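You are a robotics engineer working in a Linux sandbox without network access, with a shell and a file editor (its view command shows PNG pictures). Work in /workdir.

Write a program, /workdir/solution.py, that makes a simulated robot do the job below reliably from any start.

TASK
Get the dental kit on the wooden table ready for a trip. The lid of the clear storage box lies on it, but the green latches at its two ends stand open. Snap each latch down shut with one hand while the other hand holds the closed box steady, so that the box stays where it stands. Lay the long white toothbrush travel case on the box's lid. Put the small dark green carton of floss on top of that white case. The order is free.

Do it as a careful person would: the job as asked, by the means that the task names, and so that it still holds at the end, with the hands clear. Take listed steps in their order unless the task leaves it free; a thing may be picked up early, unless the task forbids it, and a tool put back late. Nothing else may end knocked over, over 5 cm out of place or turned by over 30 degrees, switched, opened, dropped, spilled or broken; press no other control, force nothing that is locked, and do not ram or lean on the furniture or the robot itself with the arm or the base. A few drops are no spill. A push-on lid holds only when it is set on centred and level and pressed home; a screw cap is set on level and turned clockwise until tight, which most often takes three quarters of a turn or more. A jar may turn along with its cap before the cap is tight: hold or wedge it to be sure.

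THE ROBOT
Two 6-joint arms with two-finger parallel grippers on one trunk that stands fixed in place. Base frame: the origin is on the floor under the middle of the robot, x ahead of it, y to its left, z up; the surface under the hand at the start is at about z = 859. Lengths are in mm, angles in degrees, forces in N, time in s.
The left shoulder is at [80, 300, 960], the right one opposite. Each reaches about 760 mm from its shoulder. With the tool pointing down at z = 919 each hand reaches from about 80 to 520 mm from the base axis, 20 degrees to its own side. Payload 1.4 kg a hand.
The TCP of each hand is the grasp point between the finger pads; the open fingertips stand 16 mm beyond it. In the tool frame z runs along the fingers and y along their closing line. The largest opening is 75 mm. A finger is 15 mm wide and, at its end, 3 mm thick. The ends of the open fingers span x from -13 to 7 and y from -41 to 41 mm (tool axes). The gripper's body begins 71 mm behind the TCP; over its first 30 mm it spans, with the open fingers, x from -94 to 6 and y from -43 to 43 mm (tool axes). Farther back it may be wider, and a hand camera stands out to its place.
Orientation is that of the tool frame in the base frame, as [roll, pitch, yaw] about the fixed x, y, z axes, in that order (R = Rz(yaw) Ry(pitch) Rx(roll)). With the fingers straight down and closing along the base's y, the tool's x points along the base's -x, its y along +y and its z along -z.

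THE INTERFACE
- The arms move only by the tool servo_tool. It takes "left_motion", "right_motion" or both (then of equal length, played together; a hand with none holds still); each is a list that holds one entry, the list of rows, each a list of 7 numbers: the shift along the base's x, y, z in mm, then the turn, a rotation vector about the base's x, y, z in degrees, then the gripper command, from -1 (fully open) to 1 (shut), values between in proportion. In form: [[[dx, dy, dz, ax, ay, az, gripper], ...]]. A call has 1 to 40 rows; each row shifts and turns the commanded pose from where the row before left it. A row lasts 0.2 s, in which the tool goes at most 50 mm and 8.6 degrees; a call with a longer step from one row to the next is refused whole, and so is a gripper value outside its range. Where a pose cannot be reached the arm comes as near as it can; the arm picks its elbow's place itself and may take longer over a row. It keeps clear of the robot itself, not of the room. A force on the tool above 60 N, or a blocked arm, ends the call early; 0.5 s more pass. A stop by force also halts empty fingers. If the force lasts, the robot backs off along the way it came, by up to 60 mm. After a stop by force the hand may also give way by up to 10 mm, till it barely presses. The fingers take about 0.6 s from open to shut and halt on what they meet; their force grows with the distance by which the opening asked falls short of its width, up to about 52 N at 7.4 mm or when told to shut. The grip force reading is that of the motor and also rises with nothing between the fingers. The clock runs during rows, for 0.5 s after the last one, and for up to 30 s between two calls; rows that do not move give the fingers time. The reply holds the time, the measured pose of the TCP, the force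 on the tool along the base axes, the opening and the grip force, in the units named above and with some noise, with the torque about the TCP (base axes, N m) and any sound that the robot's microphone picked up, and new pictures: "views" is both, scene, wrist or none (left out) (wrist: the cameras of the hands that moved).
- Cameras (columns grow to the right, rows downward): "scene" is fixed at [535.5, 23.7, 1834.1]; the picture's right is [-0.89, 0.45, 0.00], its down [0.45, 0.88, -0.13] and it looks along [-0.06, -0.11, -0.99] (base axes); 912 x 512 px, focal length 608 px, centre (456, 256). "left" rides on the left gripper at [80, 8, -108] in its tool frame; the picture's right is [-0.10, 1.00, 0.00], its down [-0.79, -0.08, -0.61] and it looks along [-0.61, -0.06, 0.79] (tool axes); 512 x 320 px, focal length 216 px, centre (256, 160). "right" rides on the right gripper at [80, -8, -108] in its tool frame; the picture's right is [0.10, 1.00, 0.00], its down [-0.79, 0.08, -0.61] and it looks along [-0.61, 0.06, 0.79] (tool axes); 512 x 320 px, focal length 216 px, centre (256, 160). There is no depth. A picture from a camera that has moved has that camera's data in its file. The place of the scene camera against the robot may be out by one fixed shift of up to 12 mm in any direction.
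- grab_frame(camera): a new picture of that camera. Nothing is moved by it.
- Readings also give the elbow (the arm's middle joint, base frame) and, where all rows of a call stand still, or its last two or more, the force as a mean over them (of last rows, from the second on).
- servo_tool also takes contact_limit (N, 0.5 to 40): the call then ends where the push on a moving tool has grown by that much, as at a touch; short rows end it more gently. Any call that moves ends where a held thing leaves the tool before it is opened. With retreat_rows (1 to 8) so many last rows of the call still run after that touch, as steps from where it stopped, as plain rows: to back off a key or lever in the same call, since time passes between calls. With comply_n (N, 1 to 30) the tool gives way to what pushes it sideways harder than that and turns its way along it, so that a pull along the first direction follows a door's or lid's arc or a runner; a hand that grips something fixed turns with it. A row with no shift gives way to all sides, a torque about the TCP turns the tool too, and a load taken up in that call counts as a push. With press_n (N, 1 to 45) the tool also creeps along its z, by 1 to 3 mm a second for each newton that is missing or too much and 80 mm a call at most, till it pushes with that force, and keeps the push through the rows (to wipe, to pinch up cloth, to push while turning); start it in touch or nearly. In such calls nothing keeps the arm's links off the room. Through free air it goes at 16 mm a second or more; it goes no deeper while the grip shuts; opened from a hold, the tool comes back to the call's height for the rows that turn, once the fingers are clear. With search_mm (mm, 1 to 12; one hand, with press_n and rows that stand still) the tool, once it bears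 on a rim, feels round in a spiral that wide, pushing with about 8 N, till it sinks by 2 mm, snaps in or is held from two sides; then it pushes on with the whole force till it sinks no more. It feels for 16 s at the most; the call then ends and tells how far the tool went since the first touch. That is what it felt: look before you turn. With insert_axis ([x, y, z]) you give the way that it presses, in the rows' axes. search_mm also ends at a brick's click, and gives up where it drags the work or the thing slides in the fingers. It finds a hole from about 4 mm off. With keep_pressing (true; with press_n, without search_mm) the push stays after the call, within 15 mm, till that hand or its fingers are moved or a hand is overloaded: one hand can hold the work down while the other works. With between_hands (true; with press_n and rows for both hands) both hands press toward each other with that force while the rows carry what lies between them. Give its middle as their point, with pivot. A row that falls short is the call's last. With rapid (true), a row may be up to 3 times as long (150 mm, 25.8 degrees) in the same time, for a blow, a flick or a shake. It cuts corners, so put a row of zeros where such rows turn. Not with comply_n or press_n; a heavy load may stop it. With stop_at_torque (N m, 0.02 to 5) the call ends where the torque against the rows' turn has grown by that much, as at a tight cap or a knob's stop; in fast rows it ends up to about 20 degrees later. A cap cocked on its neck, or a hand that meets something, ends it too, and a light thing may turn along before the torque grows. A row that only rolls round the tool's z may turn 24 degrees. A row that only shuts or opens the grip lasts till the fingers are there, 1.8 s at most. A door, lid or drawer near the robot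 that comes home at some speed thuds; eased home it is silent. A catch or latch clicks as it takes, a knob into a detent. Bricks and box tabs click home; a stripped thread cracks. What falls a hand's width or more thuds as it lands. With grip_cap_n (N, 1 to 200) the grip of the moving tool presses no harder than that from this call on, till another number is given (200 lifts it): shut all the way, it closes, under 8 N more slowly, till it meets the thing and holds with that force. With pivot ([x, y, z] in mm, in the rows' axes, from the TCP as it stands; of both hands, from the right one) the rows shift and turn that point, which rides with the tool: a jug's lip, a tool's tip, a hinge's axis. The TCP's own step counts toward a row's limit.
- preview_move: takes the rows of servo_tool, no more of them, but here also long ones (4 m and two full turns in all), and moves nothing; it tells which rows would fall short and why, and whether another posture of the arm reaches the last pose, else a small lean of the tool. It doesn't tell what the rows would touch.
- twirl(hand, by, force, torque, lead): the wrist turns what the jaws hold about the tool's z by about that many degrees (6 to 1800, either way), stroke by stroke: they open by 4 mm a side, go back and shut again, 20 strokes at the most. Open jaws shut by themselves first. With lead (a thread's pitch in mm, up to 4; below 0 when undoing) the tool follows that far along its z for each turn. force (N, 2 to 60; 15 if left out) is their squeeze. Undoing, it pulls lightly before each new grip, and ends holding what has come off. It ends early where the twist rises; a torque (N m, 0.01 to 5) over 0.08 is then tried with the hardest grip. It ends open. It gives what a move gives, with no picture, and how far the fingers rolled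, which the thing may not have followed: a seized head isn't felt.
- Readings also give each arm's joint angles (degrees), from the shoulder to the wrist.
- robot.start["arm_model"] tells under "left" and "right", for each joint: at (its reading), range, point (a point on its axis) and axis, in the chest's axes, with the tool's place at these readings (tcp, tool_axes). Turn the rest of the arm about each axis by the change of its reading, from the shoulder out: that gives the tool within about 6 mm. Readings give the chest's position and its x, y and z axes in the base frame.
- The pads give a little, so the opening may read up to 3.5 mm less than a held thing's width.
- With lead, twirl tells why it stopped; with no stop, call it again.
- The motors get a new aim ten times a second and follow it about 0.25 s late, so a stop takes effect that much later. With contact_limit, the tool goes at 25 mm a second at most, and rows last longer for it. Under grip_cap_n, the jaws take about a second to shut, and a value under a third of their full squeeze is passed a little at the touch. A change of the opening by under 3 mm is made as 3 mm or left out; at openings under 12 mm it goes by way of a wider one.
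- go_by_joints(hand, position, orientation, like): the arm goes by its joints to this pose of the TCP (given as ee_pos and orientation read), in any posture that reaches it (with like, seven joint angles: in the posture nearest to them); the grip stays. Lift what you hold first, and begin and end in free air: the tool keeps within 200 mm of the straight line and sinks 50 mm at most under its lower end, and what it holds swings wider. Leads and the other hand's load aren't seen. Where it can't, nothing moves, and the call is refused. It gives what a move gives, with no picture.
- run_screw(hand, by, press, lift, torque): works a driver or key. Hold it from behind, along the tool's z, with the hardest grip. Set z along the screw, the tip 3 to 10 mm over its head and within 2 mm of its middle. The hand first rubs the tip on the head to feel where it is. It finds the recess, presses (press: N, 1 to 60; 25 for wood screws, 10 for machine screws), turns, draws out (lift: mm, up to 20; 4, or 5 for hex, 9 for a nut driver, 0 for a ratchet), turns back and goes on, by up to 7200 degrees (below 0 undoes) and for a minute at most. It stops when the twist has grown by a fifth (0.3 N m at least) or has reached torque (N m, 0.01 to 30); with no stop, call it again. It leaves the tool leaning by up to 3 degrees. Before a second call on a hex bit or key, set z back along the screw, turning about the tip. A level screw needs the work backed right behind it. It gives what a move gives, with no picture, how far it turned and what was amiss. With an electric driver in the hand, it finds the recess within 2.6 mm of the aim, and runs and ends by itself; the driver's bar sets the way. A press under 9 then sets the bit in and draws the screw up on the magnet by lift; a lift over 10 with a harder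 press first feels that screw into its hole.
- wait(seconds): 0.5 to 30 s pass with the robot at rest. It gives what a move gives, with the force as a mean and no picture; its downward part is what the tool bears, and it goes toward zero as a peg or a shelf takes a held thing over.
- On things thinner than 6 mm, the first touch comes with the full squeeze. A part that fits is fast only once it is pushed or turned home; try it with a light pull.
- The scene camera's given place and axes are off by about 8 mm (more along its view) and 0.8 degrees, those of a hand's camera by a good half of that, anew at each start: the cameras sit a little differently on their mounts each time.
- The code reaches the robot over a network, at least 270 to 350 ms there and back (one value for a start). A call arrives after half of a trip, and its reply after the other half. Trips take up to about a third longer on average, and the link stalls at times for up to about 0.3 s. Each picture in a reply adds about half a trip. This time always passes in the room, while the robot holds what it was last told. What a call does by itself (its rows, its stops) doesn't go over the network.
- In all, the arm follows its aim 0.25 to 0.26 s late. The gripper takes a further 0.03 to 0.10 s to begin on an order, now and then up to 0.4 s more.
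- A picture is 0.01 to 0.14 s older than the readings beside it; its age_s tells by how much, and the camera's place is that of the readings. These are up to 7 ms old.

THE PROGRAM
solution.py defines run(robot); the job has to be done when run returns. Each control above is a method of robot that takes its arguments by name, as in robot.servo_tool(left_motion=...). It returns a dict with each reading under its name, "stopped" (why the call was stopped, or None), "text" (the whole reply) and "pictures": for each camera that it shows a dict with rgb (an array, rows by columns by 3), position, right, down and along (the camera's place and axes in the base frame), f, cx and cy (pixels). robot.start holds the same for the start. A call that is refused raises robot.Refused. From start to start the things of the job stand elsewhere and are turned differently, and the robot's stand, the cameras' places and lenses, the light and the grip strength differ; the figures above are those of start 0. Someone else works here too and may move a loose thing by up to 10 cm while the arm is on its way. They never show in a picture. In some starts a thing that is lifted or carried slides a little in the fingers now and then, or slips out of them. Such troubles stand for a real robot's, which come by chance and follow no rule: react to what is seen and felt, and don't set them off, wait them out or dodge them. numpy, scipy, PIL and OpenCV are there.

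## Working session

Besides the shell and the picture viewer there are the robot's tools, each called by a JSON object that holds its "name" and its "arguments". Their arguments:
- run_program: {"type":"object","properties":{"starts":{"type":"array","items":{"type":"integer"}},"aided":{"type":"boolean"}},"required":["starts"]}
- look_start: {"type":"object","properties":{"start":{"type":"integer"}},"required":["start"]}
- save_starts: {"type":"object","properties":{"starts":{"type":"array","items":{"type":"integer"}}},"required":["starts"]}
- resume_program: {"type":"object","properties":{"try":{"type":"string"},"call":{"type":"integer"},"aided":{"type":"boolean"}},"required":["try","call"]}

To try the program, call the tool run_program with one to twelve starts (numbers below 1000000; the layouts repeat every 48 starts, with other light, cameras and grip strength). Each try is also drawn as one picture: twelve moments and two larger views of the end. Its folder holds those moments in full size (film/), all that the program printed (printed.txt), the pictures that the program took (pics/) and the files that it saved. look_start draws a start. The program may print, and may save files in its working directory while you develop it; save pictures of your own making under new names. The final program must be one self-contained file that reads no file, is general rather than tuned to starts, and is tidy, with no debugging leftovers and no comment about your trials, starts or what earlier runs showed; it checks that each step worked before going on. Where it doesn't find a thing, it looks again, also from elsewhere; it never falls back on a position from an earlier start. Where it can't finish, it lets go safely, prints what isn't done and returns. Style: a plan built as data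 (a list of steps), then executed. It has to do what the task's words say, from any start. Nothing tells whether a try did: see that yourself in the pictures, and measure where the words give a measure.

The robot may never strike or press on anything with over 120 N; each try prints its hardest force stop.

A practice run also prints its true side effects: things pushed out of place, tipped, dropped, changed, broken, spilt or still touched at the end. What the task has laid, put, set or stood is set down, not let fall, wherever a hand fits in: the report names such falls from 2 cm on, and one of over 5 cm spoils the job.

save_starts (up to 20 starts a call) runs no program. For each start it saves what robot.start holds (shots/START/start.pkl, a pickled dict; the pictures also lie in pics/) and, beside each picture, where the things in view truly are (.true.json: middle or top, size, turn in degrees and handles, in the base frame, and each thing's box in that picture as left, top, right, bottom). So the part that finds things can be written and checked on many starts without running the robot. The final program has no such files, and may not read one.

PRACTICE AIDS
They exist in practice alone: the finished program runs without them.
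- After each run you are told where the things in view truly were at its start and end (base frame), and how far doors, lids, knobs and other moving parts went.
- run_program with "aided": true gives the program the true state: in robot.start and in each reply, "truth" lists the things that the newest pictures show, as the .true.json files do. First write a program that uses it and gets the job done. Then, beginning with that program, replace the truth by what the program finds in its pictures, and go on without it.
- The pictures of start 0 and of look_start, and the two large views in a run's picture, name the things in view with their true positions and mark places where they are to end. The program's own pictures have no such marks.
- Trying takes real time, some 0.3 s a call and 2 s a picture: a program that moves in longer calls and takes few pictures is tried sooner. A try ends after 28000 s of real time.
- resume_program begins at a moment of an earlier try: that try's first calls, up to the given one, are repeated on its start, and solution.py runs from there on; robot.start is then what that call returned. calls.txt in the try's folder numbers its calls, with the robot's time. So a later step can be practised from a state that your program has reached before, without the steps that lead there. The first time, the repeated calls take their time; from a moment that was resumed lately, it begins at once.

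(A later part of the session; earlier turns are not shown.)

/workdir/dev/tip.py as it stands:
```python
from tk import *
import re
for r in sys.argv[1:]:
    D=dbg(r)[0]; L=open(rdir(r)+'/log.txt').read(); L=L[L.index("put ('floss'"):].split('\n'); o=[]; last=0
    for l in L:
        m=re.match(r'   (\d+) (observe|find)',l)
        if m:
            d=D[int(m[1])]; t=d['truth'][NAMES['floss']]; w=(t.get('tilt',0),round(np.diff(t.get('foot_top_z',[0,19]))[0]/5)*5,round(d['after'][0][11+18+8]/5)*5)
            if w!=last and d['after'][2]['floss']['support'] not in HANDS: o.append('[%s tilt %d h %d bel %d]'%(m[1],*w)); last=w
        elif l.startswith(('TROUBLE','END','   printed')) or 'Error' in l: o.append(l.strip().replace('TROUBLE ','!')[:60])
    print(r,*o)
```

{"name": "run_program", "arguments": {"starts": [1026,1027,1028,1029,1030,1031,1032,1033,1034,1035,1036,1037], "aided": true}}

```text
start 1026: the program ran to its end; ended at 310 s after 118 calls; force stops 0; side effects: none; picture: runs/088_start1026/film.png
truly, at the start (base frame, mm): clear storage box middle [475.0, -15.0, 888.0], turned -177.0 degrees; clear box front latch middle [473.0, 127.0, 935.0], turned to 90.0 degrees (shut 0.0, open 90.0); clear box back latch middle [488.0, -156.0, 935.0], turned to 90.0 degrees (shut 0.0, open 90.0); toothbrush travel case middle [551.0, -224.0, 870.0], turned 73.0 degrees; clear box lid middle [475.0, -15.0, 929.0], turned -177.0 degrees; mint floss pack middle [444.0, 225.0, 863.0], turned -57.0 degrees; throat lozenges pack middle [591.0, 174.0, 875.0], turned 175.0 degrees; whitening strips box middle [457.0, 55.0, 872.0], turned -177.0 degrees; floss picks box middle [477.0, -54.0, 872.0], turned -177.0 degrees; guest towel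 middle [579.0, -527.0, 854.0], its own corners [[336.0, -349.0, 854.0], [307.0, -639.0, 857.0], [805.0, -694.0, 854.0], [835.0, -404.0, 855.0]], 100% lying open; toothbrush middle [506.0, -25.0, 896.0], turned -177.0 degrees; battery tester button middle [735.0, -251.0, 873.0], slid to -0.0 (shut 0.0, open 2.0); cotton scarf middle [664.0, 519.0, 854.0], its own corners [[432.0, 793.0, 854.0], [398.0, 298.0, 856.0], [895.0, 250.0, 854.0], [929.0, 745.0, 854.0]], 100% lying open; battery tester middle [753.0, -241.0, 864.0], turned -103.0 degrees; rechargeable battery middle [740.0, -87.0, 864.0], turned -91.0 degrees; rechargeable battery middle [743.0, -56.0, 864.0], turned -95.0 degrees
truly, at the end (base frame, mm): clear storage box middle [474.0, -15.0, 888.0], turned -177.0 degrees; clear box front latch middle [472.0, 118.0, 917.0], turned to -0.0 degrees (shut 0.0, open 90.0); clear box back latch middle [486.0, -148.0, 917.0], turned to -0.0 degrees (shut 0.0, open 90.0); toothbrush travel case middle [474.0, -23.0, 951.0], turned 170.0 degrees; clear box lid middle [474.0, -15.0, 929.0], turned -177.0 degrees; mint floss pack middle [472.0, -23.0, 977.0], turned -76.0 degrees; guest towel middle [579.0, -527.0, 854.0], its own corners [[336.0, -349.0, 854.0], [307.0, -639.0, 857.0], [805.0, -694.0, 854.0], [835.0, -404.0, 855.0]], 100% lying open; whitening strips box middle [456.0, 54.0, 872.0], turned -177.0 degrees; floss picks box middle [476.0, -55.0, 872.0], turned -177.0 degrees; throat lozenges pack middle [591.0, 174.0, 875.0], turned 175.0 degrees
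truly, parts that move: clear box front latch turns from 0 (shut) to 90 (open) degrees: 90 at the start, -0 to 90 on the way, -0 at the end; clear box back latch turns from 0 (shut) to 90 (open) degrees: 90 at the start, -0 to 90 on the way, -0 at the end; battery tester button slides from 0 (shut) to 2 (open) mm: -0 at the start, -0 to -0 on the way, -0 at the end

start 1027: the program ran to its end; ended at 817 s after 325 calls; force stops 0; side effects: green pack broken; picture: runs/088_start1027/film.png
truly, at the start (base frame, mm): clear storage box middle [574.0, 49.0, 896.0], turned -174.0 degrees; clear box front latch middle [564.0, 190.0, 943.0], turned to 90.0 degrees (shut 0.0, open 90.0); clear box back latch middle [594.0, -92.0, 943.0], turned to 90.0 degrees (shut 0.0, open 90.0); toothbrush travel case middle [640.0, -201.0, 877.0], turned -78.0 degrees; clear box lid middle [574.0, 49.0, 937.0], turned -174.0 degrees; mint floss pack middle [486.0, 248.0, 871.0], turned 122.0 degrees; whitening strips box middle [552.0, 117.0, 880.0], turned -174.0 degrees; guest towel middle [649.0, -486.0, 861.0], its own corners [[396.0, -322.0, 862.0], [382.0, -613.0, 864.0], [884.0, -640.0, 862.0], [897.0, -349.0, 862.0]], 100% lying open; throat lozenges pack middle [704.0, 252.0, 883.0], turned 178.0 degrees; toothbrush middle [605.0, 40.0, 903.0], turned -174.0 degrees; floss picks box middle [578.0, 9.0, 880.0], turned -174.0 degrees; cotton scarf middle [676.0, 563.0, 861.0], its own corners [[428.0, 824.0, 862.0], [422.0, 327.0, 863.0], [921.0, 307.0, 862.0], [927.0, 804.0, 862.0]], 100% lying open; battery tester button middle [789.0, -202.0, 881.0], slid to -0.0 (shut 0.0, open 2.0); battery tester middle [806.0, -190.0, 872.0], turned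 -100.0 degrees; rechargeable battery middle [789.0, 118.0, 872.0], turned -96.0 degrees; rechargeable battery middle [788.0, 87.0, 872.0], turned -92.0 degrees
truly, at the end (base frame, mm): clear storage box middle [573.0, 48.0, 896.0], turned -174.0 degrees; clear box front latch middle [565.0, 181.0, 924.0], turned to -0.0 degrees (shut 0.0, open 90.0); clear box back latch middle [592.0, -83.0, 924.0], turned to -0.0 degrees (shut 0.0, open 90.0); toothbrush travel case middle [563.0, 49.0, 958.0], turned -20.0 degrees; clear box lid middle [573.0, 48.0, 937.0], turned -174.0 degrees; mint floss pack middle [565.0, 241.0, 871.0], turned 125.0 degrees; whitening strips box middle [551.0, 116.0, 880.0], turned -174.0 degrees; guest towel middle [649.0, -486.0, 861.0], its own corners [[396.0, -322.0, 862.0], [382.0, -613.0, 864.0], [884.0, -640.0, 862.0], [897.0, -349.0, 862.0]], 100% lying open
truly, parts that move: clear box front latch turns from 0 (shut) to 90 (open) degrees: 90 at the start, -0 to 90 on the way, -0 at the end; clear box back latch turns from 0 (shut) to 90 (open) degrees: 90 at the start, -0 to 90 on the way, -0 at the end; battery tester button slides from 0 (shut) to 2 (open) mm: -0 at the start, -0 to -0 on the way, -0 at the end
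Not done: put the floss on the case (the floss is not squarely between the fingers)
Not done: take the hands clear and check the result (the floss is not on the case)

start 1028: the program ran to its end; ended at 311 s after 117 calls; force stops 0; side effects: none; picture: runs/088_start1028/film.png
truly, at the start (base frame, mm): clear storage box middle [529.0, 40.0, 892.0], turned 98.0 degrees; clear box front latch middle [670.0, 55.0, 939.0], turned to 90.0 degrees (shut 0.0, open 90.0); clear box back latch middle [390.0, 14.0, 939.0], turned to 90.0 degrees (shut 0.0, open 90.0); toothbrush travel case middle [457.0, -215.0, 873.0], turned 159.0 degrees; clear box lid middle [529.0, 40.0, 933.0], turned 98.0 degrees; mint floss pack middle [497.0, 174.0, 866.0], turned 29.0 degrees; throat lozenges pack middle [624.0, 243.0, 878.0], turned -180.0 degrees; floss picks box middle [490.0, 34.0, 876.0], turned 98.0 degrees; whitening strips box middle [596.0, 64.0, 876.0], turned 98.0 degrees; toothbrush middle [522.0, 8.0, 900.0], turned 98.0 degrees; cotton scarf middle [608.0, 553.0, 857.0], its own corners [[353.0, 807.0, 858.0], [361.0, 310.0, 859.0], [860.0, 304.0, 858.0], [853.0, 801.0, 858.0]], 100% lying open; guest towel middle [611.0, -496.0, 858.0], its own corners [[354.0, -340.0, 858.0], [348.0, -631.0, 860.0], [850.0, -644.0, 858.0], [856.0, -352.0, 859.0]], 100% lying open; rechargeable battery middle [734.0, 111.0, 868.0], turned -94.0 degrees; rechargeable battery middle [734.0, 80.0, 868.0], turned -90.0 degrees; rechargeable battery middle [734.0, 49.0, 868.0], turned -86.0 degrees; battery dish middle [734.0, 33.0, 866.0], turned -90.0 degrees
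truly, at the end (base frame, mm): clear storage box middle [529.0, 40.0, 892.0], turned 98.0 degrees; clear box front latch middle [662.0, 54.0, 920.0], turned to -0.0 degrees (shut 0.0, open 90.0); clear box back latch middle [398.0, 15.0, 920.0], turned to -0.0 degrees (shut 0.0, open 90.0); toothbrush travel case middle [527.0, 28.0, 954.0], turned 105.0 degrees; clear box lid middle [529.0, 40.0, 933.0], turned 98.0 degrees; mint floss pack middle [523.0, 27.0, 980.0], turned 33.0 degrees; guest towel middle [611.0, -496.0, 858.0], its own corners [[354.0, -340.0, 858.0], [348.0, -631.0, 860.0], [850.0, -644.0, 858.0], [856.0, -352.0, 859.0]], 100% lying open; cotton scarf middle [608.0, 553.0, 857.0], its own corners [[353.0, 807.0, 858.0], [361.0, 310.0, 859.0], [860.0, 304.0, 858.0], [853.0, 801.0, 858.0]], 100% lying open; throat lozenges pack middle [624.0, 243.0, 878.0], turned -180.0 degrees
truly, parts that move: clear box front latch turns from 0 (shut) to 90 (open) degrees: 90 at the start, -0 to 90 on the way, -0 at the end; clear box back latch turns from 0 (shut) to 90 (open) degrees: 90 at the start, -0 to 90 on the way, -0 at the end; battery tester button slides from 0 (shut) to 2 (open) mm: -0 at the start, -0 to -0 on the way, -0 at the end

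start 1029: the program ran to its end; ended at 322 s after 120 calls; force stops 0; side effects: none; picture: runs/088_start1029/film.png
truly, at the start (base frame, mm): clear storage box middle [526.0, 34.0, 903.0], turned -116.0 degrees; clear box front latch middle [401.0, 101.0, 950.0], turned to 90.0 degrees (shut 0.0, open 90.0); clear box back latch middle [656.0, -23.0, 950.0], turned to 90.0 degrees (shut 0.0, open 90.0); toothbrush travel case middle [591.0, -206.0, 885.0], turned -45.0 degrees; clear box lid middle [526.0, 34.0, 944.0], turned -116.0 degrees; mint floss pack middle [471.0, 235.0, 878.0], turned 176.0 degrees; whitening strips box middle [457.0, 52.0, 887.0], turned -116.0 degrees; toothbrush middle [550.0, 56.0, 911.0], turned -116.0 degrees; guest towel middle [628.0, -482.0, 869.0], its own corners [[373.0, -321.0, 869.0], [363.0, -613.0, 872.0], [865.0, -634.0, 869.0], [875.0, -342.0, 870.0]], 100% lying open; floss picks box middle [562.0, 17.0, 887.0], turned -116.0 degrees; throat lozenges pack middle [698.0, 256.0, 889.0], turned 179.0 degrees; cotton scarf middle [641.0, 567.0, 869.0], its own corners [[391.0, 825.0, 869.0], [391.0, 328.0, 871.0], [890.0, 315.0, 869.0], [890.0, 811.0, 869.0]], 100% lying open
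truly, at the end (base frame, mm): clear storage box middle [527.0, 32.0, 903.0], turned -116.0 degrees; clear box front latch middle [409.0, 94.0, 931.0], turned to -0.0 degrees (shut 0.0, open 90.0); clear box back latch middle [649.0, -22.0, 931.0], turned to -0.0 degrees (shut 0.0, open 90.0); toothbrush travel case middle [525.0, 36.0, 966.0], turned -97.0 degrees; clear box lid middle [527.0, 32.0, 944.0], turned -116.0 degrees; mint floss pack middle [523.0, 36.0, 993.0], turned 166.0 degrees; guest towel middle [628.0, -482.0, 869.0], its own corners [[373.0, -321.0, 869.0], [363.0, -613.0, 872.0], [865.0, -634.0, 869.0], [875.0, -342.0, 870.0]], 100% lying open; whitening strips box middle [457.0, 48.0, 887.0], turned -116.0 degrees; cotton scarf middle [641.0, 567.0, 869.0], its own corners [[391.0, 825.0, 869.0], [391.0, 328.0, 871.0], [890.0, 315.0, 869.0], [890.0, 811.0, 869.0]], 100% lying open
truly, parts that move: clear box front latch turns from 0 (shut) to 90 (open) degrees: 90 at the start, -0 to 90 on the way, -0 at the end; clear box back latch turns from 0 (shut) to 90 (open) degrees: 90 at the start, -0 to 90 on the way, -0 at the end; battery tester button slides from 0 (shut) to 2 (open) mm: -0 at the start, -0 to -0 on the way, -0 at the end

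start 1030: the program ran to its end; ended at 310 s after 117 calls; force stops 0; side effects: none; picture: runs/088_start1030/film.png
truly, at the start (base frame, mm): clear storage box middle [477.0, 28.0, 893.0], turned 138.0 degrees; clear box front latch middle [575.0, 131.0, 940.0], turned to 90.0 degrees (shut 0.0, open 90.0); clear box back latch middle [387.0, -81.0, 940.0], turned to 90.0 degrees (shut 0.0, open 90.0); toothbrush travel case middle [563.0, -169.0, 875.0], turned -78.0 degrees; clear box lid middle [477.0, 28.0, 934.0], turned 138.0 degrees; mint floss pack middle [437.0, 220.0, 868.0], turned 65.0 degrees; throat lozenges pack middle [617.0, 236.0, 878.0], turned -178.0 degrees; whitening strips box middle [513.0, 91.0, 877.0], turned 138.0 degrees; floss picks box middle [451.0, -2.0, 877.0], turned 138.0 degrees; toothbrush middle [492.0, -1.0, 901.0], turned 138.0 degrees; guest towel middle [642.0, -502.0, 859.0], its own corners [[379.0, -356.0, 859.0], [385.0, -647.0, 862.0], [887.0, -641.0, 859.0], [881.0, -350.0, 860.0]], 100% lying open; cotton scarf middle [599.0, 546.0, 859.0], its own corners [[335.0, 790.0, 859.0], [362.0, 294.0, 861.0], [861.0, 307.0, 859.0], [835.0, 803.0, 859.0]], 100% lying open; battery tester button middle [764.0, -210.0, 878.0], slid to -0.0 (shut 0.0, open 2.0); rechargeable battery middle [742.0, 109.0, 869.0], turned -92.0 degrees; battery tester middle [780.0, -197.0, 869.0], turned -96.0 degrees; rechargeable battery middle [744.0, 78.0, 869.0], turned -88.0 degrees
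truly, at the end (base frame, mm): clear storage box middle [476.0, 31.0, 893.0], turned 139.0 degrees; clear box front latch middle [568.0, 127.0, 921.0], turned to -0.0 degrees (shut 0.0, open 90.0); clear box back latch middle [392.0, -73.0, 921.0], turned to -0.0 degrees (shut 0.0, open 90.0); toothbrush travel case middle [476.0, 26.0, 956.0], turned -44.0 degrees; clear box lid middle [476.0, 31.0, 934.0], turned 139.0 degrees; mint floss pack middle [489.0, 39.0, 982.0], turned -153.0 degrees; cotton scarf middle [599.0, 546.0, 859.0], its own corners [[335.0, 790.0, 859.0], [362.0, 294.0, 861.0], [861.0, 307.0, 859.0], [835.0, 803.0, 859.0]], 100% lying open; throat lozenges pack middle [617.0, 236.0, 878.0], turned -178.0 degrees; whitening strips box middle [511.0, 93.0, 877.0], turned 139.0 degrees; guest towel middle [642.0, -502.0, 859.0], its own corners [[379.0, -356.0, 859.0], [385.0, -647.0, 862.0], [887.0, -641.0, 859.0], [881.0, -350.0, 860.0]], 100% lying open
truly, parts that move: clear box front latch turns from 0 (shut) to 90 (open) degrees: 90 at the start, -0 to 90 on the way, -0 at the end; clear box back latch turns from 0 (shut) to 90 (open) degrees: 90 at the start, 0 to 90 on the way, -0 at the end; battery tester button slides from 0 (shut) to 2 (open) mm: -0 at the start, -0 to -0 on the way, -0 at the end

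start 1031: the program ran to its end; ended at 326 s after 125 calls; force stops 0; side effects: none; picture: runs/088_start1031/film.png
truly, at the start (base frame, mm): clear storage box middle [510.0, 91.0, 900.0], turned 172.0 degrees; clear box front latch middle [534.0, 230.0, 947.0], turned to 90.0 degrees (shut 0.0, open 90.0); clear box back latch middle [495.0, -50.0, 947.0], turned to 90.0 degrees (shut 0.0, open 90.0); toothbrush travel case middle [512.0, -199.0, 881.0], turned 73.0 degrees; clear box lid middle [510.0, 91.0, 941.0], turned 172.0 degrees; mint floss pack middle [555.0, 319.0, 874.0], turned -39.0 degrees; whitening strips box middle [505.0, 162.0, 884.0], turned 172.0 degrees; throat lozenges pack middle [628.0, 310.0, 887.0], turned -180.0 degrees; guest towel middle [589.0, -429.0, 866.0], its own corners [[331.0, -274.0, 866.0], [327.0, -565.0, 868.0], [829.0, -576.0, 866.0], [833.0, -284.0, 867.0]], 100% lying open; toothbrush middle [538.0, 75.0, 908.0], turned 172.0 degrees; floss picks box middle [504.0, 51.0, 884.0], turned 172.0 degrees; rechargeable battery middle [709.0, 179.0, 876.0], turned -94.0 degrees; rechargeable battery middle [709.0, 148.0, 876.0], turned -90.0 degrees; rechargeable battery middle [710.0, 117.0, 876.0], turned -86.0 degrees; cotton scarf middle [581.0, 621.0, 865.0], its own corners [[325.0, 873.0, 866.0], [335.0, 376.0, 867.0], [834.0, 373.0, 866.0], [824.0, 869.0, 866.0]], 100% lying open; battery dish middle [710.0, 101.0, 874.0], turned -90.0 degrees
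truly, at the end (base frame, mm): clear storage box middle [511.0, 92.0, 900.0], turned 172.0 degrees; clear box front latch middle [534.0, 223.0, 928.0], turned to -0.0 degrees (shut 0.0, open 90.0); clear box back latch middle [498.0, -41.0, 928.0], turned to -0.0 degrees (shut 0.0, open 90.0); toothbrush travel case middle [512.0, 90.0, 963.0], turned 161.0 degrees; clear box lid middle [511.0, 92.0, 941.0], turned 172.0 degrees; mint floss pack middle [510.0, 91.0, 989.0], turned -73.0 degrees; guest towel middle [589.0, -429.0, 866.0], its own corners [[331.0, -274.0, 866.0], [327.0, -565.0, 868.0], [829.0, -576.0, 866.0], [833.0, -284.0, 867.0]], 100% lying open; whitening strips box middle [505.0, 163.0, 884.0], turned 172.0 degrees; throat lozenges pack middle [628.0, 310.0, 887.0], turned -180.0 degrees; cotton scarf middle [581.0, 621.0, 865.0], its own corners [[325.0, 873.0, 866.0], [335.0, 376.0, 867.0], [834.0, 373.0, 866.0], [824.0, 869.0, 866.0]], 100% lying open
truly, parts that move: clear box front latch turns from 0 (shut) to 90 (open) degrees: 90 at the start, -0 to 90 on the way, -0 at the end; clear box back latch turns from 0 (shut) to 90 (open) degrees: 90 at the start, -0 to 90 on the way, -0 at the end; battery tester button slides from 0 (shut) to 2 (open) mm: -0 at the start, -0 to -0 on the way, -0 at the end

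start 1032: the program ran to its end; ended at 303 s after 114 calls; force stops 0; side effects: none; picture: runs/088_start1032/film.png
truly, at the start (base frame, mm): clear storage box middle [515.0, -81.0, 890.0], turned 178.0 degrees; clear box front latch middle [526.0, 60.0, 937.0], turned to 90.0 degrees (shut 0.0, open 90.0); clear box back latch middle [515.0, -223.0, 937.0], turned to 90.0 degrees (shut 0.0, open 90.0); toothbrush travel case middle [579.0, -279.0, 872.0], turned 106.0 degrees; clear box lid middle [515.0, -81.0, 931.0], turned 178.0 degrees; mint floss pack middle [473.0, 134.0, 865.0], turned -150.0 degrees; throat lozenges pack middle [538.0, 152.0, 875.0], turned -174.0 degrees; floss picks box middle [514.0, -121.0, 874.0], turned 178.0 degrees; toothbrush middle [545.0, -94.0, 898.0], turned 178.0 degrees; cotton scarf middle [612.0, 471.0, 856.0], its own corners [[334.0, 699.0, 856.0], [389.0, 206.0, 858.0], [887.0, 248.0, 856.0], [832.0, 741.0, 856.0]], 100% lying open; whitening strips box middle [503.0, -10.0, 874.0], turned 178.0 degrees; guest towel middle [715.0, -573.0, 856.0], its own corners [[444.0, -442.0, 856.0], [466.0, -732.0, 859.0], [967.0, -697.0, 856.0], [945.0, -406.0, 857.0]], 100% lying open; battery tester button middle [819.0, -274.0, 875.0], slid to -0.0 (shut 0.0, open 2.0); battery tester middle [835.0, -260.0, 866.0], turned -92.0 degrees; rechargeable battery middle [795.0, -111.0, 866.0], turned -80.0 degrees
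truly, at the end (base frame, mm): clear storage box middle [516.0, -80.0, 890.0], turned 177.0 degrees; clear box front latch middle [527.0, 52.0, 919.0], turned to -0.0 degrees (shut 0.0, open 90.0); clear box back latch middle [515.0, -214.0, 919.0], turned to -0.0 degrees (shut 0.0, open 90.0); toothbrush travel case middle [512.0, -75.0, 953.0], turned 176.0 degrees; clear box lid middle [516.0, -80.0, 931.0], turned 177.0 degrees; mint floss pack middle [511.0, -76.0, 979.0], turned -100.0 degrees; cotton scarf middle [612.0, 471.0, 856.0], its own corners [[334.0, 699.0, 856.0], [389.0, 206.0, 858.0], [887.0, 248.0, 856.0], [832.0, 741.0, 856.0]], 100% lying open; throat lozenges pack middle [538.0, 152.0, 875.0], turned -174.0 degrees; floss picks box middle [514.0, -120.0, 874.0], turned 177.0 degrees; toothbrush middle [545.0, -94.0, 898.0], turned 177.0 degrees
truly, parts that move: clear box front latch turns from 0 (shut) to 90 (open) degrees: 90 at the start, -0 to 90 on the way, -0 at the end; clear box back latch turns from 0 (shut) to 90 (open) degrees: 90 at the start, -0 to 90 on the way, -0 at the end; battery tester button slides from 0 (shut) to 2 (open) mm: -0 at the start, -0 to -0 on the way, -0 at the end

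start 1033: the program ran to its end; ended at 339 s after 128 calls; force stops 0; side effects: none; picture: runs/088_start1033/film.png
truly, at the start (base frame, mm): clear storage box middle [596.0, -39.0, 890.0], turned -176.0 degrees; clear box front latch middle [592.0, 102.0, 937.0], turned to 90.0 degrees (shut 0.0, open 90.0); clear box back latch middle [611.0, -180.0, 937.0], turned to 90.0 degrees (shut 0.0, open 90.0); toothbrush travel case middle [551.0, -255.0, 872.0], turned -79.0 degrees; clear box lid middle [596.0, -39.0, 931.0], turned -176.0 degrees; mint floss pack middle [480.0, 143.0, 865.0], turned 75.0 degrees; throat lozenges pack middle [563.0, 172.0, 875.0], turned -179.0 degrees; guest towel middle [626.0, -483.0, 856.0], its own corners [[365.0, -333.0, 856.0], [367.0, -625.0, 859.0], [869.0, -625.0, 856.0], [867.0, -334.0, 857.0]], 100% lying open; floss picks box middle [599.0, -79.0, 874.0], turned -176.0 degrees; whitening strips box middle [577.0, 30.0, 874.0], turned -176.0 degrees; cotton scarf middle [597.0, 566.0, 856.0], its own corners [[336.0, 813.0, 856.0], [356.0, 316.0, 858.0], [855.0, 323.0, 856.0], [835.0, 819.0, 856.0]], 100% lying open; toothbrush middle [627.0, -49.0, 898.0], turned -176.0 degrees; battery tester button middle [751.0, -193.0, 875.0], slid to -0.0 (shut 0.0, open 2.0); rechargeable battery middle [734.0, 126.0, 866.0], turned -93.0 degrees; battery tester middle [768.0, -180.0, 866.0], turned -97.0 degrees; rechargeable battery middle [735.0, 95.0, 866.0], turned -89.0 degrees
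truly, at the end (base frame, mm): clear storage box middle [597.0, -40.0, 890.0], turned -176.0 degrees; clear box front latch middle [593.0, 93.0, 919.0], turned to -0.0 degrees (shut 0.0, open 90.0); clear box back latch middle [611.0, -172.0, 919.0], turned to -0.0 degrees (shut 0.0, open 90.0); toothbrush travel case middle [577.0, -23.0, 953.0], turned -19.0 degrees; clear box lid middle [597.0, -40.0, 931.0], turned -176.0 degrees; mint floss pack middle [589.0, 1.0, 979.0], turned 61.0 degrees; cotton scarf middle [597.0, 566.0, 856.0], its own corners [[336.0, 813.0, 856.0], [356.0, 316.0, 858.0], [855.0, 323.0, 856.0], [835.0, 819.0, 856.0]], 100% lying open; guest towel middle [626.0, -483.0, 856.0], its own corners [[365.0, -333.0, 856.0], [367.0, -625.0, 859.0], [869.0, -625.0, 856.0], [867.0, -334.0, 857.0]], 100% lying open; throat lozenges pack middle [563.0, 172.0, 875.0], turned -179.0 degrees
truly, parts that move: clear box front latch turns from 0 (shut) to 90 (open) degrees: 90 at the start, -0 to 90 on the way, -0 at the end; clear box back latch turns from 0 (shut) to 90 (open) degrees: 90 at the start, -0 to 90 on the way, -0 at the end; battery tester button slides from 0 (shut) to 2 (open) mm: -0 at the start, -0 to -0 on the way, -0 at the end

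start 1034: the program ran to its end; ended at 325 s after 119 calls; force stops 0; side effects: none; picture: runs/088_start1034/film.png
truly, at the start (base frame, mm): clear storage box middle [546.0, 24.0, 892.0], turned 97.0 degrees; clear box front latch middle [687.0, 36.0, 939.0], turned to 90.0 degrees (shut 0.0, open 90.0); clear box back latch middle [406.0, 2.0, 939.0], turned to 90.0 degrees (shut 0.0, open 90.0); toothbrush travel case middle [459.0, -179.0, 873.0], turned 129.0 degrees; clear box lid middle [546.0, 24.0, 933.0], turned 97.0 degrees; mint floss pack middle [627.0, 249.0, 867.0], turned -115.0 degrees; throat lozenges pack middle [631.0, 168.0, 879.0], turned 176.0 degrees; floss picks box middle [506.0, 19.0, 876.0], turned 97.0 degrees; whitening strips box middle [613.0, 47.0, 876.0], turned 97.0 degrees; toothbrush middle [537.0, -7.0, 900.0], turned 97.0 degrees; guest towel middle [627.0, -493.0, 858.0], its own corners [[383.0, -318.0, 858.0], [355.0, -608.0, 860.0], [855.0, -659.0, 858.0], [882.0, -369.0, 859.0]], 100% lying open; cotton scarf middle [704.0, 553.0, 858.0], its own corners [[469.0, 825.0, 858.0], [439.0, 330.0, 859.0], [937.0, 286.0, 858.0], [967.0, 781.0, 858.0]], 100% lying open; rechargeable battery middle [796.0, 102.0, 868.0], turned -98.0 degrees
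truly, at the end (base frame, mm): clear storage box middle [545.0, 25.0, 892.0], turned 97.0 degrees; clear box front latch middle [678.0, 36.0, 920.0], turned to -0.0 degrees (shut 0.0, open 90.0); clear box back latch middle [413.0, 4.0, 920.0], turned to -0.0 degrees (shut 0.0, open 90.0); toothbrush travel case middle [548.0, 20.0, 955.0], turned 100.0 degrees; clear box lid middle [545.0, 25.0, 933.0], turned 97.0 degrees; mint floss pack middle [549.0, 22.0, 981.0], turned -148.0 degrees; guest towel middle [627.0, -493.0, 858.0], its own corners [[383.0, -318.0, 858.0], [355.0, -608.0, 860.0], [855.0, -659.0, 858.0], [882.0, -369.0, 859.0]], 100% lying open
truly, parts that move: clear box front latch turns from 0 (shut) to 90 (open) degrees: 90 at the start, -0 to 90 on the way, -0 at the end; clear box back latch turns from 0 (shut) to 90 (open) degrees: 90 at the start, -0 to 90 on the way, -0 at the end; battery tester button slides from 0 (shut) to 2 (open) mm: -0 at the start, -0 to -0 on the way, -0 at the end

start 1035: the program ran to its end; ended at 309 s after 124 calls; force stops 0; side effects: none; picture: runs/088_start1035/film.png
truly, at the start (base frame, mm): clear storage box middle [489.0, -58.0, 885.0], turned 157.0 degrees; clear box front latch middle [548.0, 71.0, 932.0], turned to 90.0 degrees (shut 0.0, open 90.0); clear box back latch middle [438.0, -190.0, 932.0], turned to 90.0 degrees (shut 0.0, open 90.0); toothbrush travel case middle [527.0, -285.0, 867.0], turned 69.0 degrees; clear box lid middle [489.0, -58.0, 926.0], turned 157.0 degrees; mint floss pack middle [415.0, 193.0, 860.0], turned -168.0 degrees; throat lozenges pack middle [546.0, 184.0, 872.0], turned 177.0 degrees; floss picks box middle [473.0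, -94.0, 869.0], turned 157.0 degrees; toothbrush middle [512.0, -80.0, 893.0], turned 157.0 degrees; whitening strips box middle [502.0, 13.0, 869.0], turned 157.0 degrees; cotton scarf middle [674.0, 489.0, 851.0], its own corners [[432.0, 754.0, 851.0], [415.0, 258.0, 853.0], [914.0, 228.0, 851.0], [930.0, 724.0, 851.0]], 100% lying open; guest towel middle [625.0, -560.0, 851.0], its own corners [[376.0, -391.0, 851.0], [356.0, -681.0, 854.0], [857.0, -719.0, 851.0], [876.0, -428.0, 852.0]], 100% lying open; battery tester button middle [771.0, -279.0, 870.0], slid to -0.0 (shut 0.0, open 2.0); battery tester middle [789.0, -268.0, 861.0], turned -101.0 degrees; rechargeable battery middle [770.0, -114.0, 861.0], turned -89.0 degrees; rechargeable battery middle [772.0, -83.0, 861.0], turned -93.0 degrees
truly, at the end (base frame, mm): clear storage box middle [489.0, -56.0, 885.0], turned 157.0 degrees; clear box front latch middle [545.0, 64.0, 914.0], turned to -0.0 degrees (shut 0.0, open 90.0); clear box back latch middle [442.0, -181.0, 914.0], turned to -0.0 degrees (shut 0.0, open 90.0); toothbrush travel case middle [489.0, -59.0, 948.0], turned 5.0 degrees; clear box lid middle [489.0, -56.0, 926.0], turned 157.0 degrees; mint floss pack middle [488.0, -56.0, 975.0], turned 113.0 degrees; throat lozenges pack middle [546.0, 184.0, 872.0], turned 177.0 degrees; floss picks box middle [474.0, -93.0, 869.0], turned 157.0 degrees; guest towel middle [625.0, -560.0, 851.0], its own corners [[376.0, -391.0, 851.0], [356.0, -681.0, 854.0], [857.0, -719.0, 851.0], [876.0, -428.0, 852.0]], 100% lying open; toothbrush middle [512.0, -79.0, 893.0], turned 157.0 degrees
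truly, parts that move: clear box front latch turns from 0 (shut) to 90 (open) degrees: 90 at the start, -0 to 90 on the way, -0 at the end; clear box back latch turns from 0 (shut) to 90 (open) degrees: 90 at the start, -0 to 90 on the way, -0 at the end; battery tester button slides from 0 (shut) to 2 (open) mm: -0 at the start, -0 to -0 on the way, -0 at the end

start 1036: the program ran to its end; ended at 292 s after 114 calls; force stops 0; side effects: none; picture: runs/088_start1036/film.png
truly, at the start (base frame, mm): clear storage box middle [538.0, 1.0, 901.0], turned 141.0 degrees; clear box front latch middle [631.0, 109.0, 948.0], turned to 90.0 degrees (shut 0.0, open 90.0); clear box back latch middle [454.0, -112.0, 948.0], turned to 90.0 degrees (shut 0.0, open 90.0); toothbrush travel case middle [470.0, -253.0, 882.0], turned 77.0 degrees; clear box lid middle [538.0, 1.0, 941.0], turned 141.0 degrees; mint floss pack middle [467.0, 225.0, 875.0], turned -67.0 degrees; throat lozenges pack middle [539.0, 245.0, 887.0], turned 177.0 degrees; whitening strips box middle [570.0, 65.0, 885.0], turned 141.0 degrees; floss picks box middle [513.0, -30.0, 885.0], turned 141.0 degrees; guest towel middle [592.0, -498.0, 866.0], its own corners [[343.0, -328.0, 866.0], [323.0, -619.0, 869.0], [823.0, -658.0, 866.0], [844.0, -367.0, 867.0]], 100% lying open; cotton scarf middle [642.0, 550.0, 866.0], its own corners [[401.0, 816.0, 866.0], [383.0, 320.0, 868.0], [882.0, 289.0, 866.0], [899.0, 785.0, 867.0]], 100% lying open; toothbrush middle [554.0, -27.0, 908.0], turned 141.0 degrees; rechargeable battery middle [746.0, 102.0, 876.0], turned -97.0 degrees; rechargeable battery middle [744.0, 71.0, 876.0], turned -93.0 degrees; rechargeable battery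 middle [743.0, 40.0, 876.0], turned -89.0 degrees; battery dish middle [742.0, 24.0, 875.0], turned -93.0 degrees
truly, at the end (base frame, mm): clear storage box middle [539.0, 2.0, 901.0], turned 141.0 degrees; clear box front latch middle [626.0, 102.0, 929.0], turned to -0.0 degrees (shut 0.0, open 90.0); clear box back latch middle [459.0, -105.0, 929.0], turned to -0.0 degrees (shut 0.0, open 90.0); toothbrush travel case middle [530.0, -1.0, 963.0], turned 136.0 degrees; clear box lid middle [539.0, 2.0, 941.0], turned 141.0 degrees; mint floss pack middle [537.0, 2.0, 988.0], turned 8.0 degrees; throat lozenges pack middle [539.0, 245.0, 887.0], turned 177.0 degrees; guest towel middle [592.0, -498.0, 866.0], its own corners [[343.0, -328.0, 866.0], [323.0, -619.0, 869.0], [823.0, -658.0, 866.0], [844.0, -367.0, 867.0]], 100% lying open; cotton scarf middle [642.0, 550.0, 866.0], its own corners [[401.0, 816.0, 866.0], [383.0, 320.0, 868.0], [882.0, 289.0, 866.0], [899.0, 785.0, 867.0]], 100% lying open
truly, parts that move: clear box front latch turns from 0 (shut) to 90 (open) degrees: 90 at the start, -0 to 90 on the way, -0 at the end; clear box back latch turns from 0 (shut) to 90 (open) degrees: 90 at the start, -0 to 90 on the way, -0 at the end; battery tester button slides from 0 (shut) to 2 (open) mm: -0 at the start, -0 to -0 on the way, -0 at the end

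start 1037: the program ran to its end; ended at 283 s after 113 calls; force stops 0; side effects: none; picture: runs/088_start1037/film.png
truly, at the start (base frame, mm): clear storage box middle [499.0, 37.0, 887.0], turned 155.0 degrees; clear box front latch middle [563.0, 164.0, 934.0], turned to 90.0 degrees (shut 0.0, open 90.0); clear box back latch middle [444.0, -93.0, 934.0], turned to 90.0 degrees (shut 0.0, open 90.0); toothbrush travel case middle [518.0, -208.0, 868.0], turned 123.0 degrees; clear box lid middle [499.0, 37.0, 927.0], turned 155.0 degrees; mint floss pack middle [417.0, 272.0, 861.0], turned -154.0 degrees; throat lozenges pack middle [534.0, 227.0, 873.0], turned -174.0 degrees; whitening strips box middle [515.0, 107.0, 871.0], turned 155.0 degrees; guest towel middle [655.0, -433.0, 852.0], its own corners [[382.0, -306.0, 852.0], [409.0, -596.0, 855.0], [910.0, -553.0, 852.0], [882.0, -263.0, 853.0]], 100% lying open; floss picks box middle [482.0, 1.0, 871.0], turned 155.0 degrees; toothbrush middle [521.0, 14.0, 894.0], turned 155.0 degrees; cotton scarf middle [535.0, 610.0, 852.0], its own corners [[253.0, 833.0, 852.0], [317.0, 340.0, 854.0], [814.0, 391.0, 852.0], [750.0, 883.0, 853.0]], 100% lying open; battery tester button middle [755.0, -132.0, 872.0], slid to -0.0 (shut 0.0, open 2.0); battery tester middle [770.0, -118.0, 863.0], turned -92.0 degrees; rechargeable battery middle [710.0, 184.0, 862.0], turned -88.0 degrees; rechargeable battery middle [713.0, 153.0, 862.0], turned -84.0 degrees
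truly, at the end (base frame, mm): clear storage box middle [499.0, 37.0, 887.0], turned 155.0 degrees; clear box front latch middle [559.0, 156.0, 915.0], turned to -0.0 degrees (shut 0.0, open 90.0); clear box back latch middle [448.0, -86.0, 915.0], turned to -0.0 degrees (shut 0.0, open 90.0); toothbrush travel case middle [502.0, 32.0, 950.0], turned 152.0 degrees; clear box lid middle [499.0, 37.0, 927.0], turned 155.0 degrees; mint floss pack middle [502.0, 32.0, 976.0], turned 102.0 degrees; throat lozenges pack middle [534.0, 227.0, 873.0], turned -174.0 degrees; cotton scarf middle [535.0, 610.0, 852.0], its own corners [[253.0, 833.0, 852.0], [317.0, 340.0, 854.0], [814.0, 391.0, 852.0], [750.0, 883.0, 853.0]], 100% lying open; whitening strips box middle [515.0, 107.0, 871.0], turned 155.0 degrees; guest towel middle [655.0, -433.0, 852.0], its own corners [[382.0, -306.0, 852.0], [409.0, -596.0, 855.0], [910.0, -553.0, 852.0], [882.0, -263.0, 853.0]], 100% lying open
truly, parts that move: clear box front latch turns from 0 (shut) to 90 (open) degrees: 90 at the start, -0 to 90 on the way, -0 at the end; clear box back latch turns from 0 (shut) to 90 (open) degrees: 90 at the start, -0 to 90 on the way, -0 at the end; battery tester button slides from 0 (shut) to 2 (open) mm: -0 at the start, -0 to -0 on the way, -0 at the end
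```

```bash
cd /workdir/dev && sed -n "/^put ('floss/,\$p" ../runs/088_start1027/log.txt | cut -c1-170 | head -90; python3 tip.py 088:1027
```

```text
put ('floss', 'case') #85 cpu 36
   plan ('left', 'floss', 'case', 0) 55 [-45.5   0.    0.   -3.5   0.   -0.1  -0.6]
   plan ('left', 'floss', 'case', 1) 31 [ 35.6   0.    0.    1.7   0.    6.8 137.6]
   plan ('left', 'floss', 'case', 2) 103 [24.4  9.8 11.4  1.3  0.  10.3 38.6]
   plan ('left', 'floss', 'case', 3) 25 [-44.6   0.    0.   -0.1   0.   -0.4  42.4]
   fingers 39.4 39.1 0.1
   31 observe #89 left [['floss']] [ 0.2  0.9 -0.6] bo 100/83/1 lo 88/66/0 ca!45/86/1 ca!45/86/1 ca!45/86/1 ca!45/86/1 ca!45/86/1 fl!57/65/6 fl 59/65/6 fl!57/65/6 fl!57/6
   plan ('left', 'floss', 'case', 0) 34 [-45.3   0.    0.   -2.1   0.   -0.3   0.2]
   plan ('left', 'floss', 'case', 1) 33 [ 35.6   0.    0.    1.2   0.    4.7 137.4]
   plan ('left', 'floss', 'case', 2) 99 [26.3  9.2 11.2  1.4  0.  -0.4 38.7]
   plan ('left', 'floss', 'case', 3) 28 [-43.9   0.    0.   -0.1   0.   -0.9  42.6]
   fingers 48.5 47.9 0.1
   32 observe #93 left [['floss']] [-0.8 -1.7 -0.3] bo 100/84/0 lo 88/67/1 ca!42/84/1 ca!42/84/1 ca!42/84/1 ca!42/84/1 ca!42/84/1 fl 95/67/0 fl 98/67/0 fl!54/60/0 fl!46/5
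   go left #95 err [ 0.   0.8 -0.2] F [ 7.1  1.1 -0.2]
   33 observe #96 left [['floss']] [0.5 0.8 0.1] bo 93/89/0 lo 91/69/0 fl!12/0/0 fl!12/0/0 fl!12/0/0 fl!12/0/0 fl!12/0/0 fl!34/0/10 fl!16/0/1 fl!23/0/8 
   34 find #96 left ['floss'] [0. 0. 0.] False
TROUBLE the floss is not seen where it was #96
make_safe () #96 cpu 63
   go left #98 err [-1.   1.   0.7] F [ 0.1 -1.2 -1.9]
put ('floss', 'case') #99 cpu 63
search ('floss', 'case') #99 cpu 63
   35 observe #100 scene [{'floss', 'lozenges', 'case', 'tester', 'box'}]  bo 99/75/0 bo 99/74/0 fl!0/0/0 fl 70/82/12 ca 91/94/1 ca 91/95/1 te 96/77/0 te 96/78/0 
   36 find #100 scene ['lozenges']  False
   plan ('left', 'floss', 'case', 0) 129 [-31.4 -15.5  -6.3   2.2   0.    4.2  30.1]
   plan ('left', 'floss', 'case', 1) 58 [ 34.7   2.1  -5.3   1.3   0.   -6.5 142.4]
   plan ('left', 'floss', 'case', 3) 28 [-44.3   0.    0.    0.    0.   -0.7  41.9]
   37 observe #103 left [['floss']] [-1.3  1.5  1.2] bo 98/84/0 lo 84/72/2 ca!39/70/1 ca!39/70/1 ca!39/70/1 ca!39/70/1 ca!39/70/1 fl 95/71/3 fl 96/71/0 fl 59/63/2 fl!55/5
   go left #104 err [-1.7 -0.1 -0.5] F [-0.8  0.5  1.4]
   38 observe #105 left [['floss']] [ 0.3 -0.2 -1. ] bo 97/88/0 lo 86/73/1 fl 84/55/0 fl 86/55/0 fl!38/50/0 fl!38/36/0 
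   go left #107 err [ 0.1 -1.   0.3] F [-5.3  0.2 -0.9]
   39 observe #108 left [['floss']] [ 0.4 -0.8 -0.5] bo 100/89/1 lo 100/64/1 fl 71/55/1 fl 71/55/1 fl 71/55/1 fl 71/55/1 fl 71/55/1 fl 70/54/0 fl!41/44/0 fl!30/31/0 
   fingers 37.3 36.9 0.0
   fingers 29.2 28.9 0.1
   fingers 35.9 36.1 0.0
   fingers 28.4 28.5 1.8
   fingers 35.5 35.3 0.1
   #114 stopped in row 4 (left hand): the held thing left the tool; the commanded pose is now the measured one ['heard: crack', 'stopped in row 4 (left hand): the held th
TROUBLE a move ended early (stopped in row 4 (left hand): the held thing left the tool; the commanded pose is now the measured one) #114
   fingers 34.7 35.0 0.1
   fingers 27.3 27.0 0.1
   fingers 34.0 33.8 0.1
   fingers 26.1 25.8 0.0
   fingers 32.8 33.1 0.0
   fingers 25.4 25.8 0.0
   fingers 32.8 33.1 0.1
   fingers 25.4 25.8 0.2
   fingers 32.8 33.1 0.1
   fingers 25.4 25.8 0.1
   width 25.8 0.1 #125
TROUBLE the floss is not squarely between the fingers #125
make_safe () #125 cpu 77
release ('left', 'floss', 'table') #126 cpu 77
   fingers 47.8 47.9 0.1
   go left #128 err [-1.2 -0.  -1.5] F [ 0.9 -0.4 -2.1]
put ('floss', 'case') #129 cpu 77
search ('floss', 'case') #129 cpu 77
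   40 observe #130 scene [{'floss', 'lozenges', 'case', 'tester', 'box'}]  bo 100/73/0 bo 99/73/0 fl 70/69/1 fl 88/69/0 ca 91/95/1 ca 91/95/1 te 96/78/0 te 96/78/0 
   41 find #130 scene ['lozenges']  False
   plan ('left', 'floss', 'case', 0) 122 [-31.6 -14.9  -6.5   1.6   0.    5.3  29.9]
   plan ('left', 'floss', 'case', 1) 41 [35.7  0.   0.   5.8  0.  11.1 29.4]
   plan ('left', 'floss', 'case', 3) 28 [-44.    0.    0.   -0.2   0.   -0.8  42.5]
   fingers 48.3 47.9 0.2
   42 observe #134 left [['floss']] [ 0.3 -0.3  1.2] bo 100/84/0 lo 86/72/0 ca!36/70/1 ca!36/70/1 ca!36/70/1 ca!36/70/1 ca!36/70/1 fl 61/59/1 fl 59/59/1 fl 59/59/1 fl 61/
   go left #135 err [ 0.3 -1.3 -1. ] F [0.8 0.7 1.9]
   43 observe #136 left [['floss']] [-0.2  0.2 -0.2] bo 97/87/0 lo 82/70/0 fl!54/43/0 fl!54/43/0 fl!54/43/0 fl!54/43/0 fl!54/43/0 fl!52/43/0 fl!55/43/0 fl!45/35/0 
   44 find #136 left ['floss'] [0. 0. 0.] False
   go left #137 err [-0.6  0.2 -1.5] F [1.6 0.7 2.9]
   45 observe #138 left [['floss']] [ 0.6 -0.7 -0.6] bo 100/88/0 lo 100/64/1 fl!48/45/1 fl!48/45/1 fl!48/45/1 fl!48/45/1 fl!48/45/1 fl!46/43/0 fl!25/45/1 fl!34/31/0 
   fingers 37.4 36.9 0.0
   fingers 29.2 28.9 0.1
   fingers 35.9 35.7 0.1
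   fingers 28.0 27.7 0.0
   fingers 34.7 35.0 0.0
   fingers 27.3 27.0 0.2
   fingers 34.0 33.8 0.0
   fingers 26.1 25.8 0.1
   fingers 32.8 33.1 0.1
   fingers 25.4 25.8 0.0
   fingers 32.8 33.1 0.1
   fingers 25.4 25.8 0.1
   fingers 32.8 33.1 0.0
   fingers 25.4 25.8 0.0
   fingers 32.8 33.1 0.0
   fingers 25.4 25.8 0.0
   width 25.8 0.0 #154
TROUBLE the floss is not squarely between the fingers #154
make_safe () #154 cpu 92
release ('left', 'floss', 'table') #155 cpu 92
   fingers 47.8 47.9 0.0
   go left #157 err [-1.2 -0.3 -1.3] F [5.5 0.4 0.7]
088:1027 [31 tilt 0 h 20 bel 20] !the floss is not seen where it was #96 !a move ended early (stopped in row 4 (left hand): the held  !the floss is not squarely between the fingers #125 !the floss is not squarely between the fingers #154 !the floss is not squarely between the fingers #183 !the floss is not on the case #189 !the floss is not on the case #192 !the floss is not on the case #195 !the floss is not on the case #198 [66 tilt 0 h 20 bel 30] [67 tilt 0 h 20 bel 20] !the floss is not seen where it was #218 !the floss is not squarely between the fingers #248 !the floss is not squarely between the fingers #280 !the floss is not squarely between the fingers #309 !the floss is not on the case #315 !the floss is not on the case #318 !the floss is not on the case #321 !the floss is not on the case #324 END #325 cpu 181
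```

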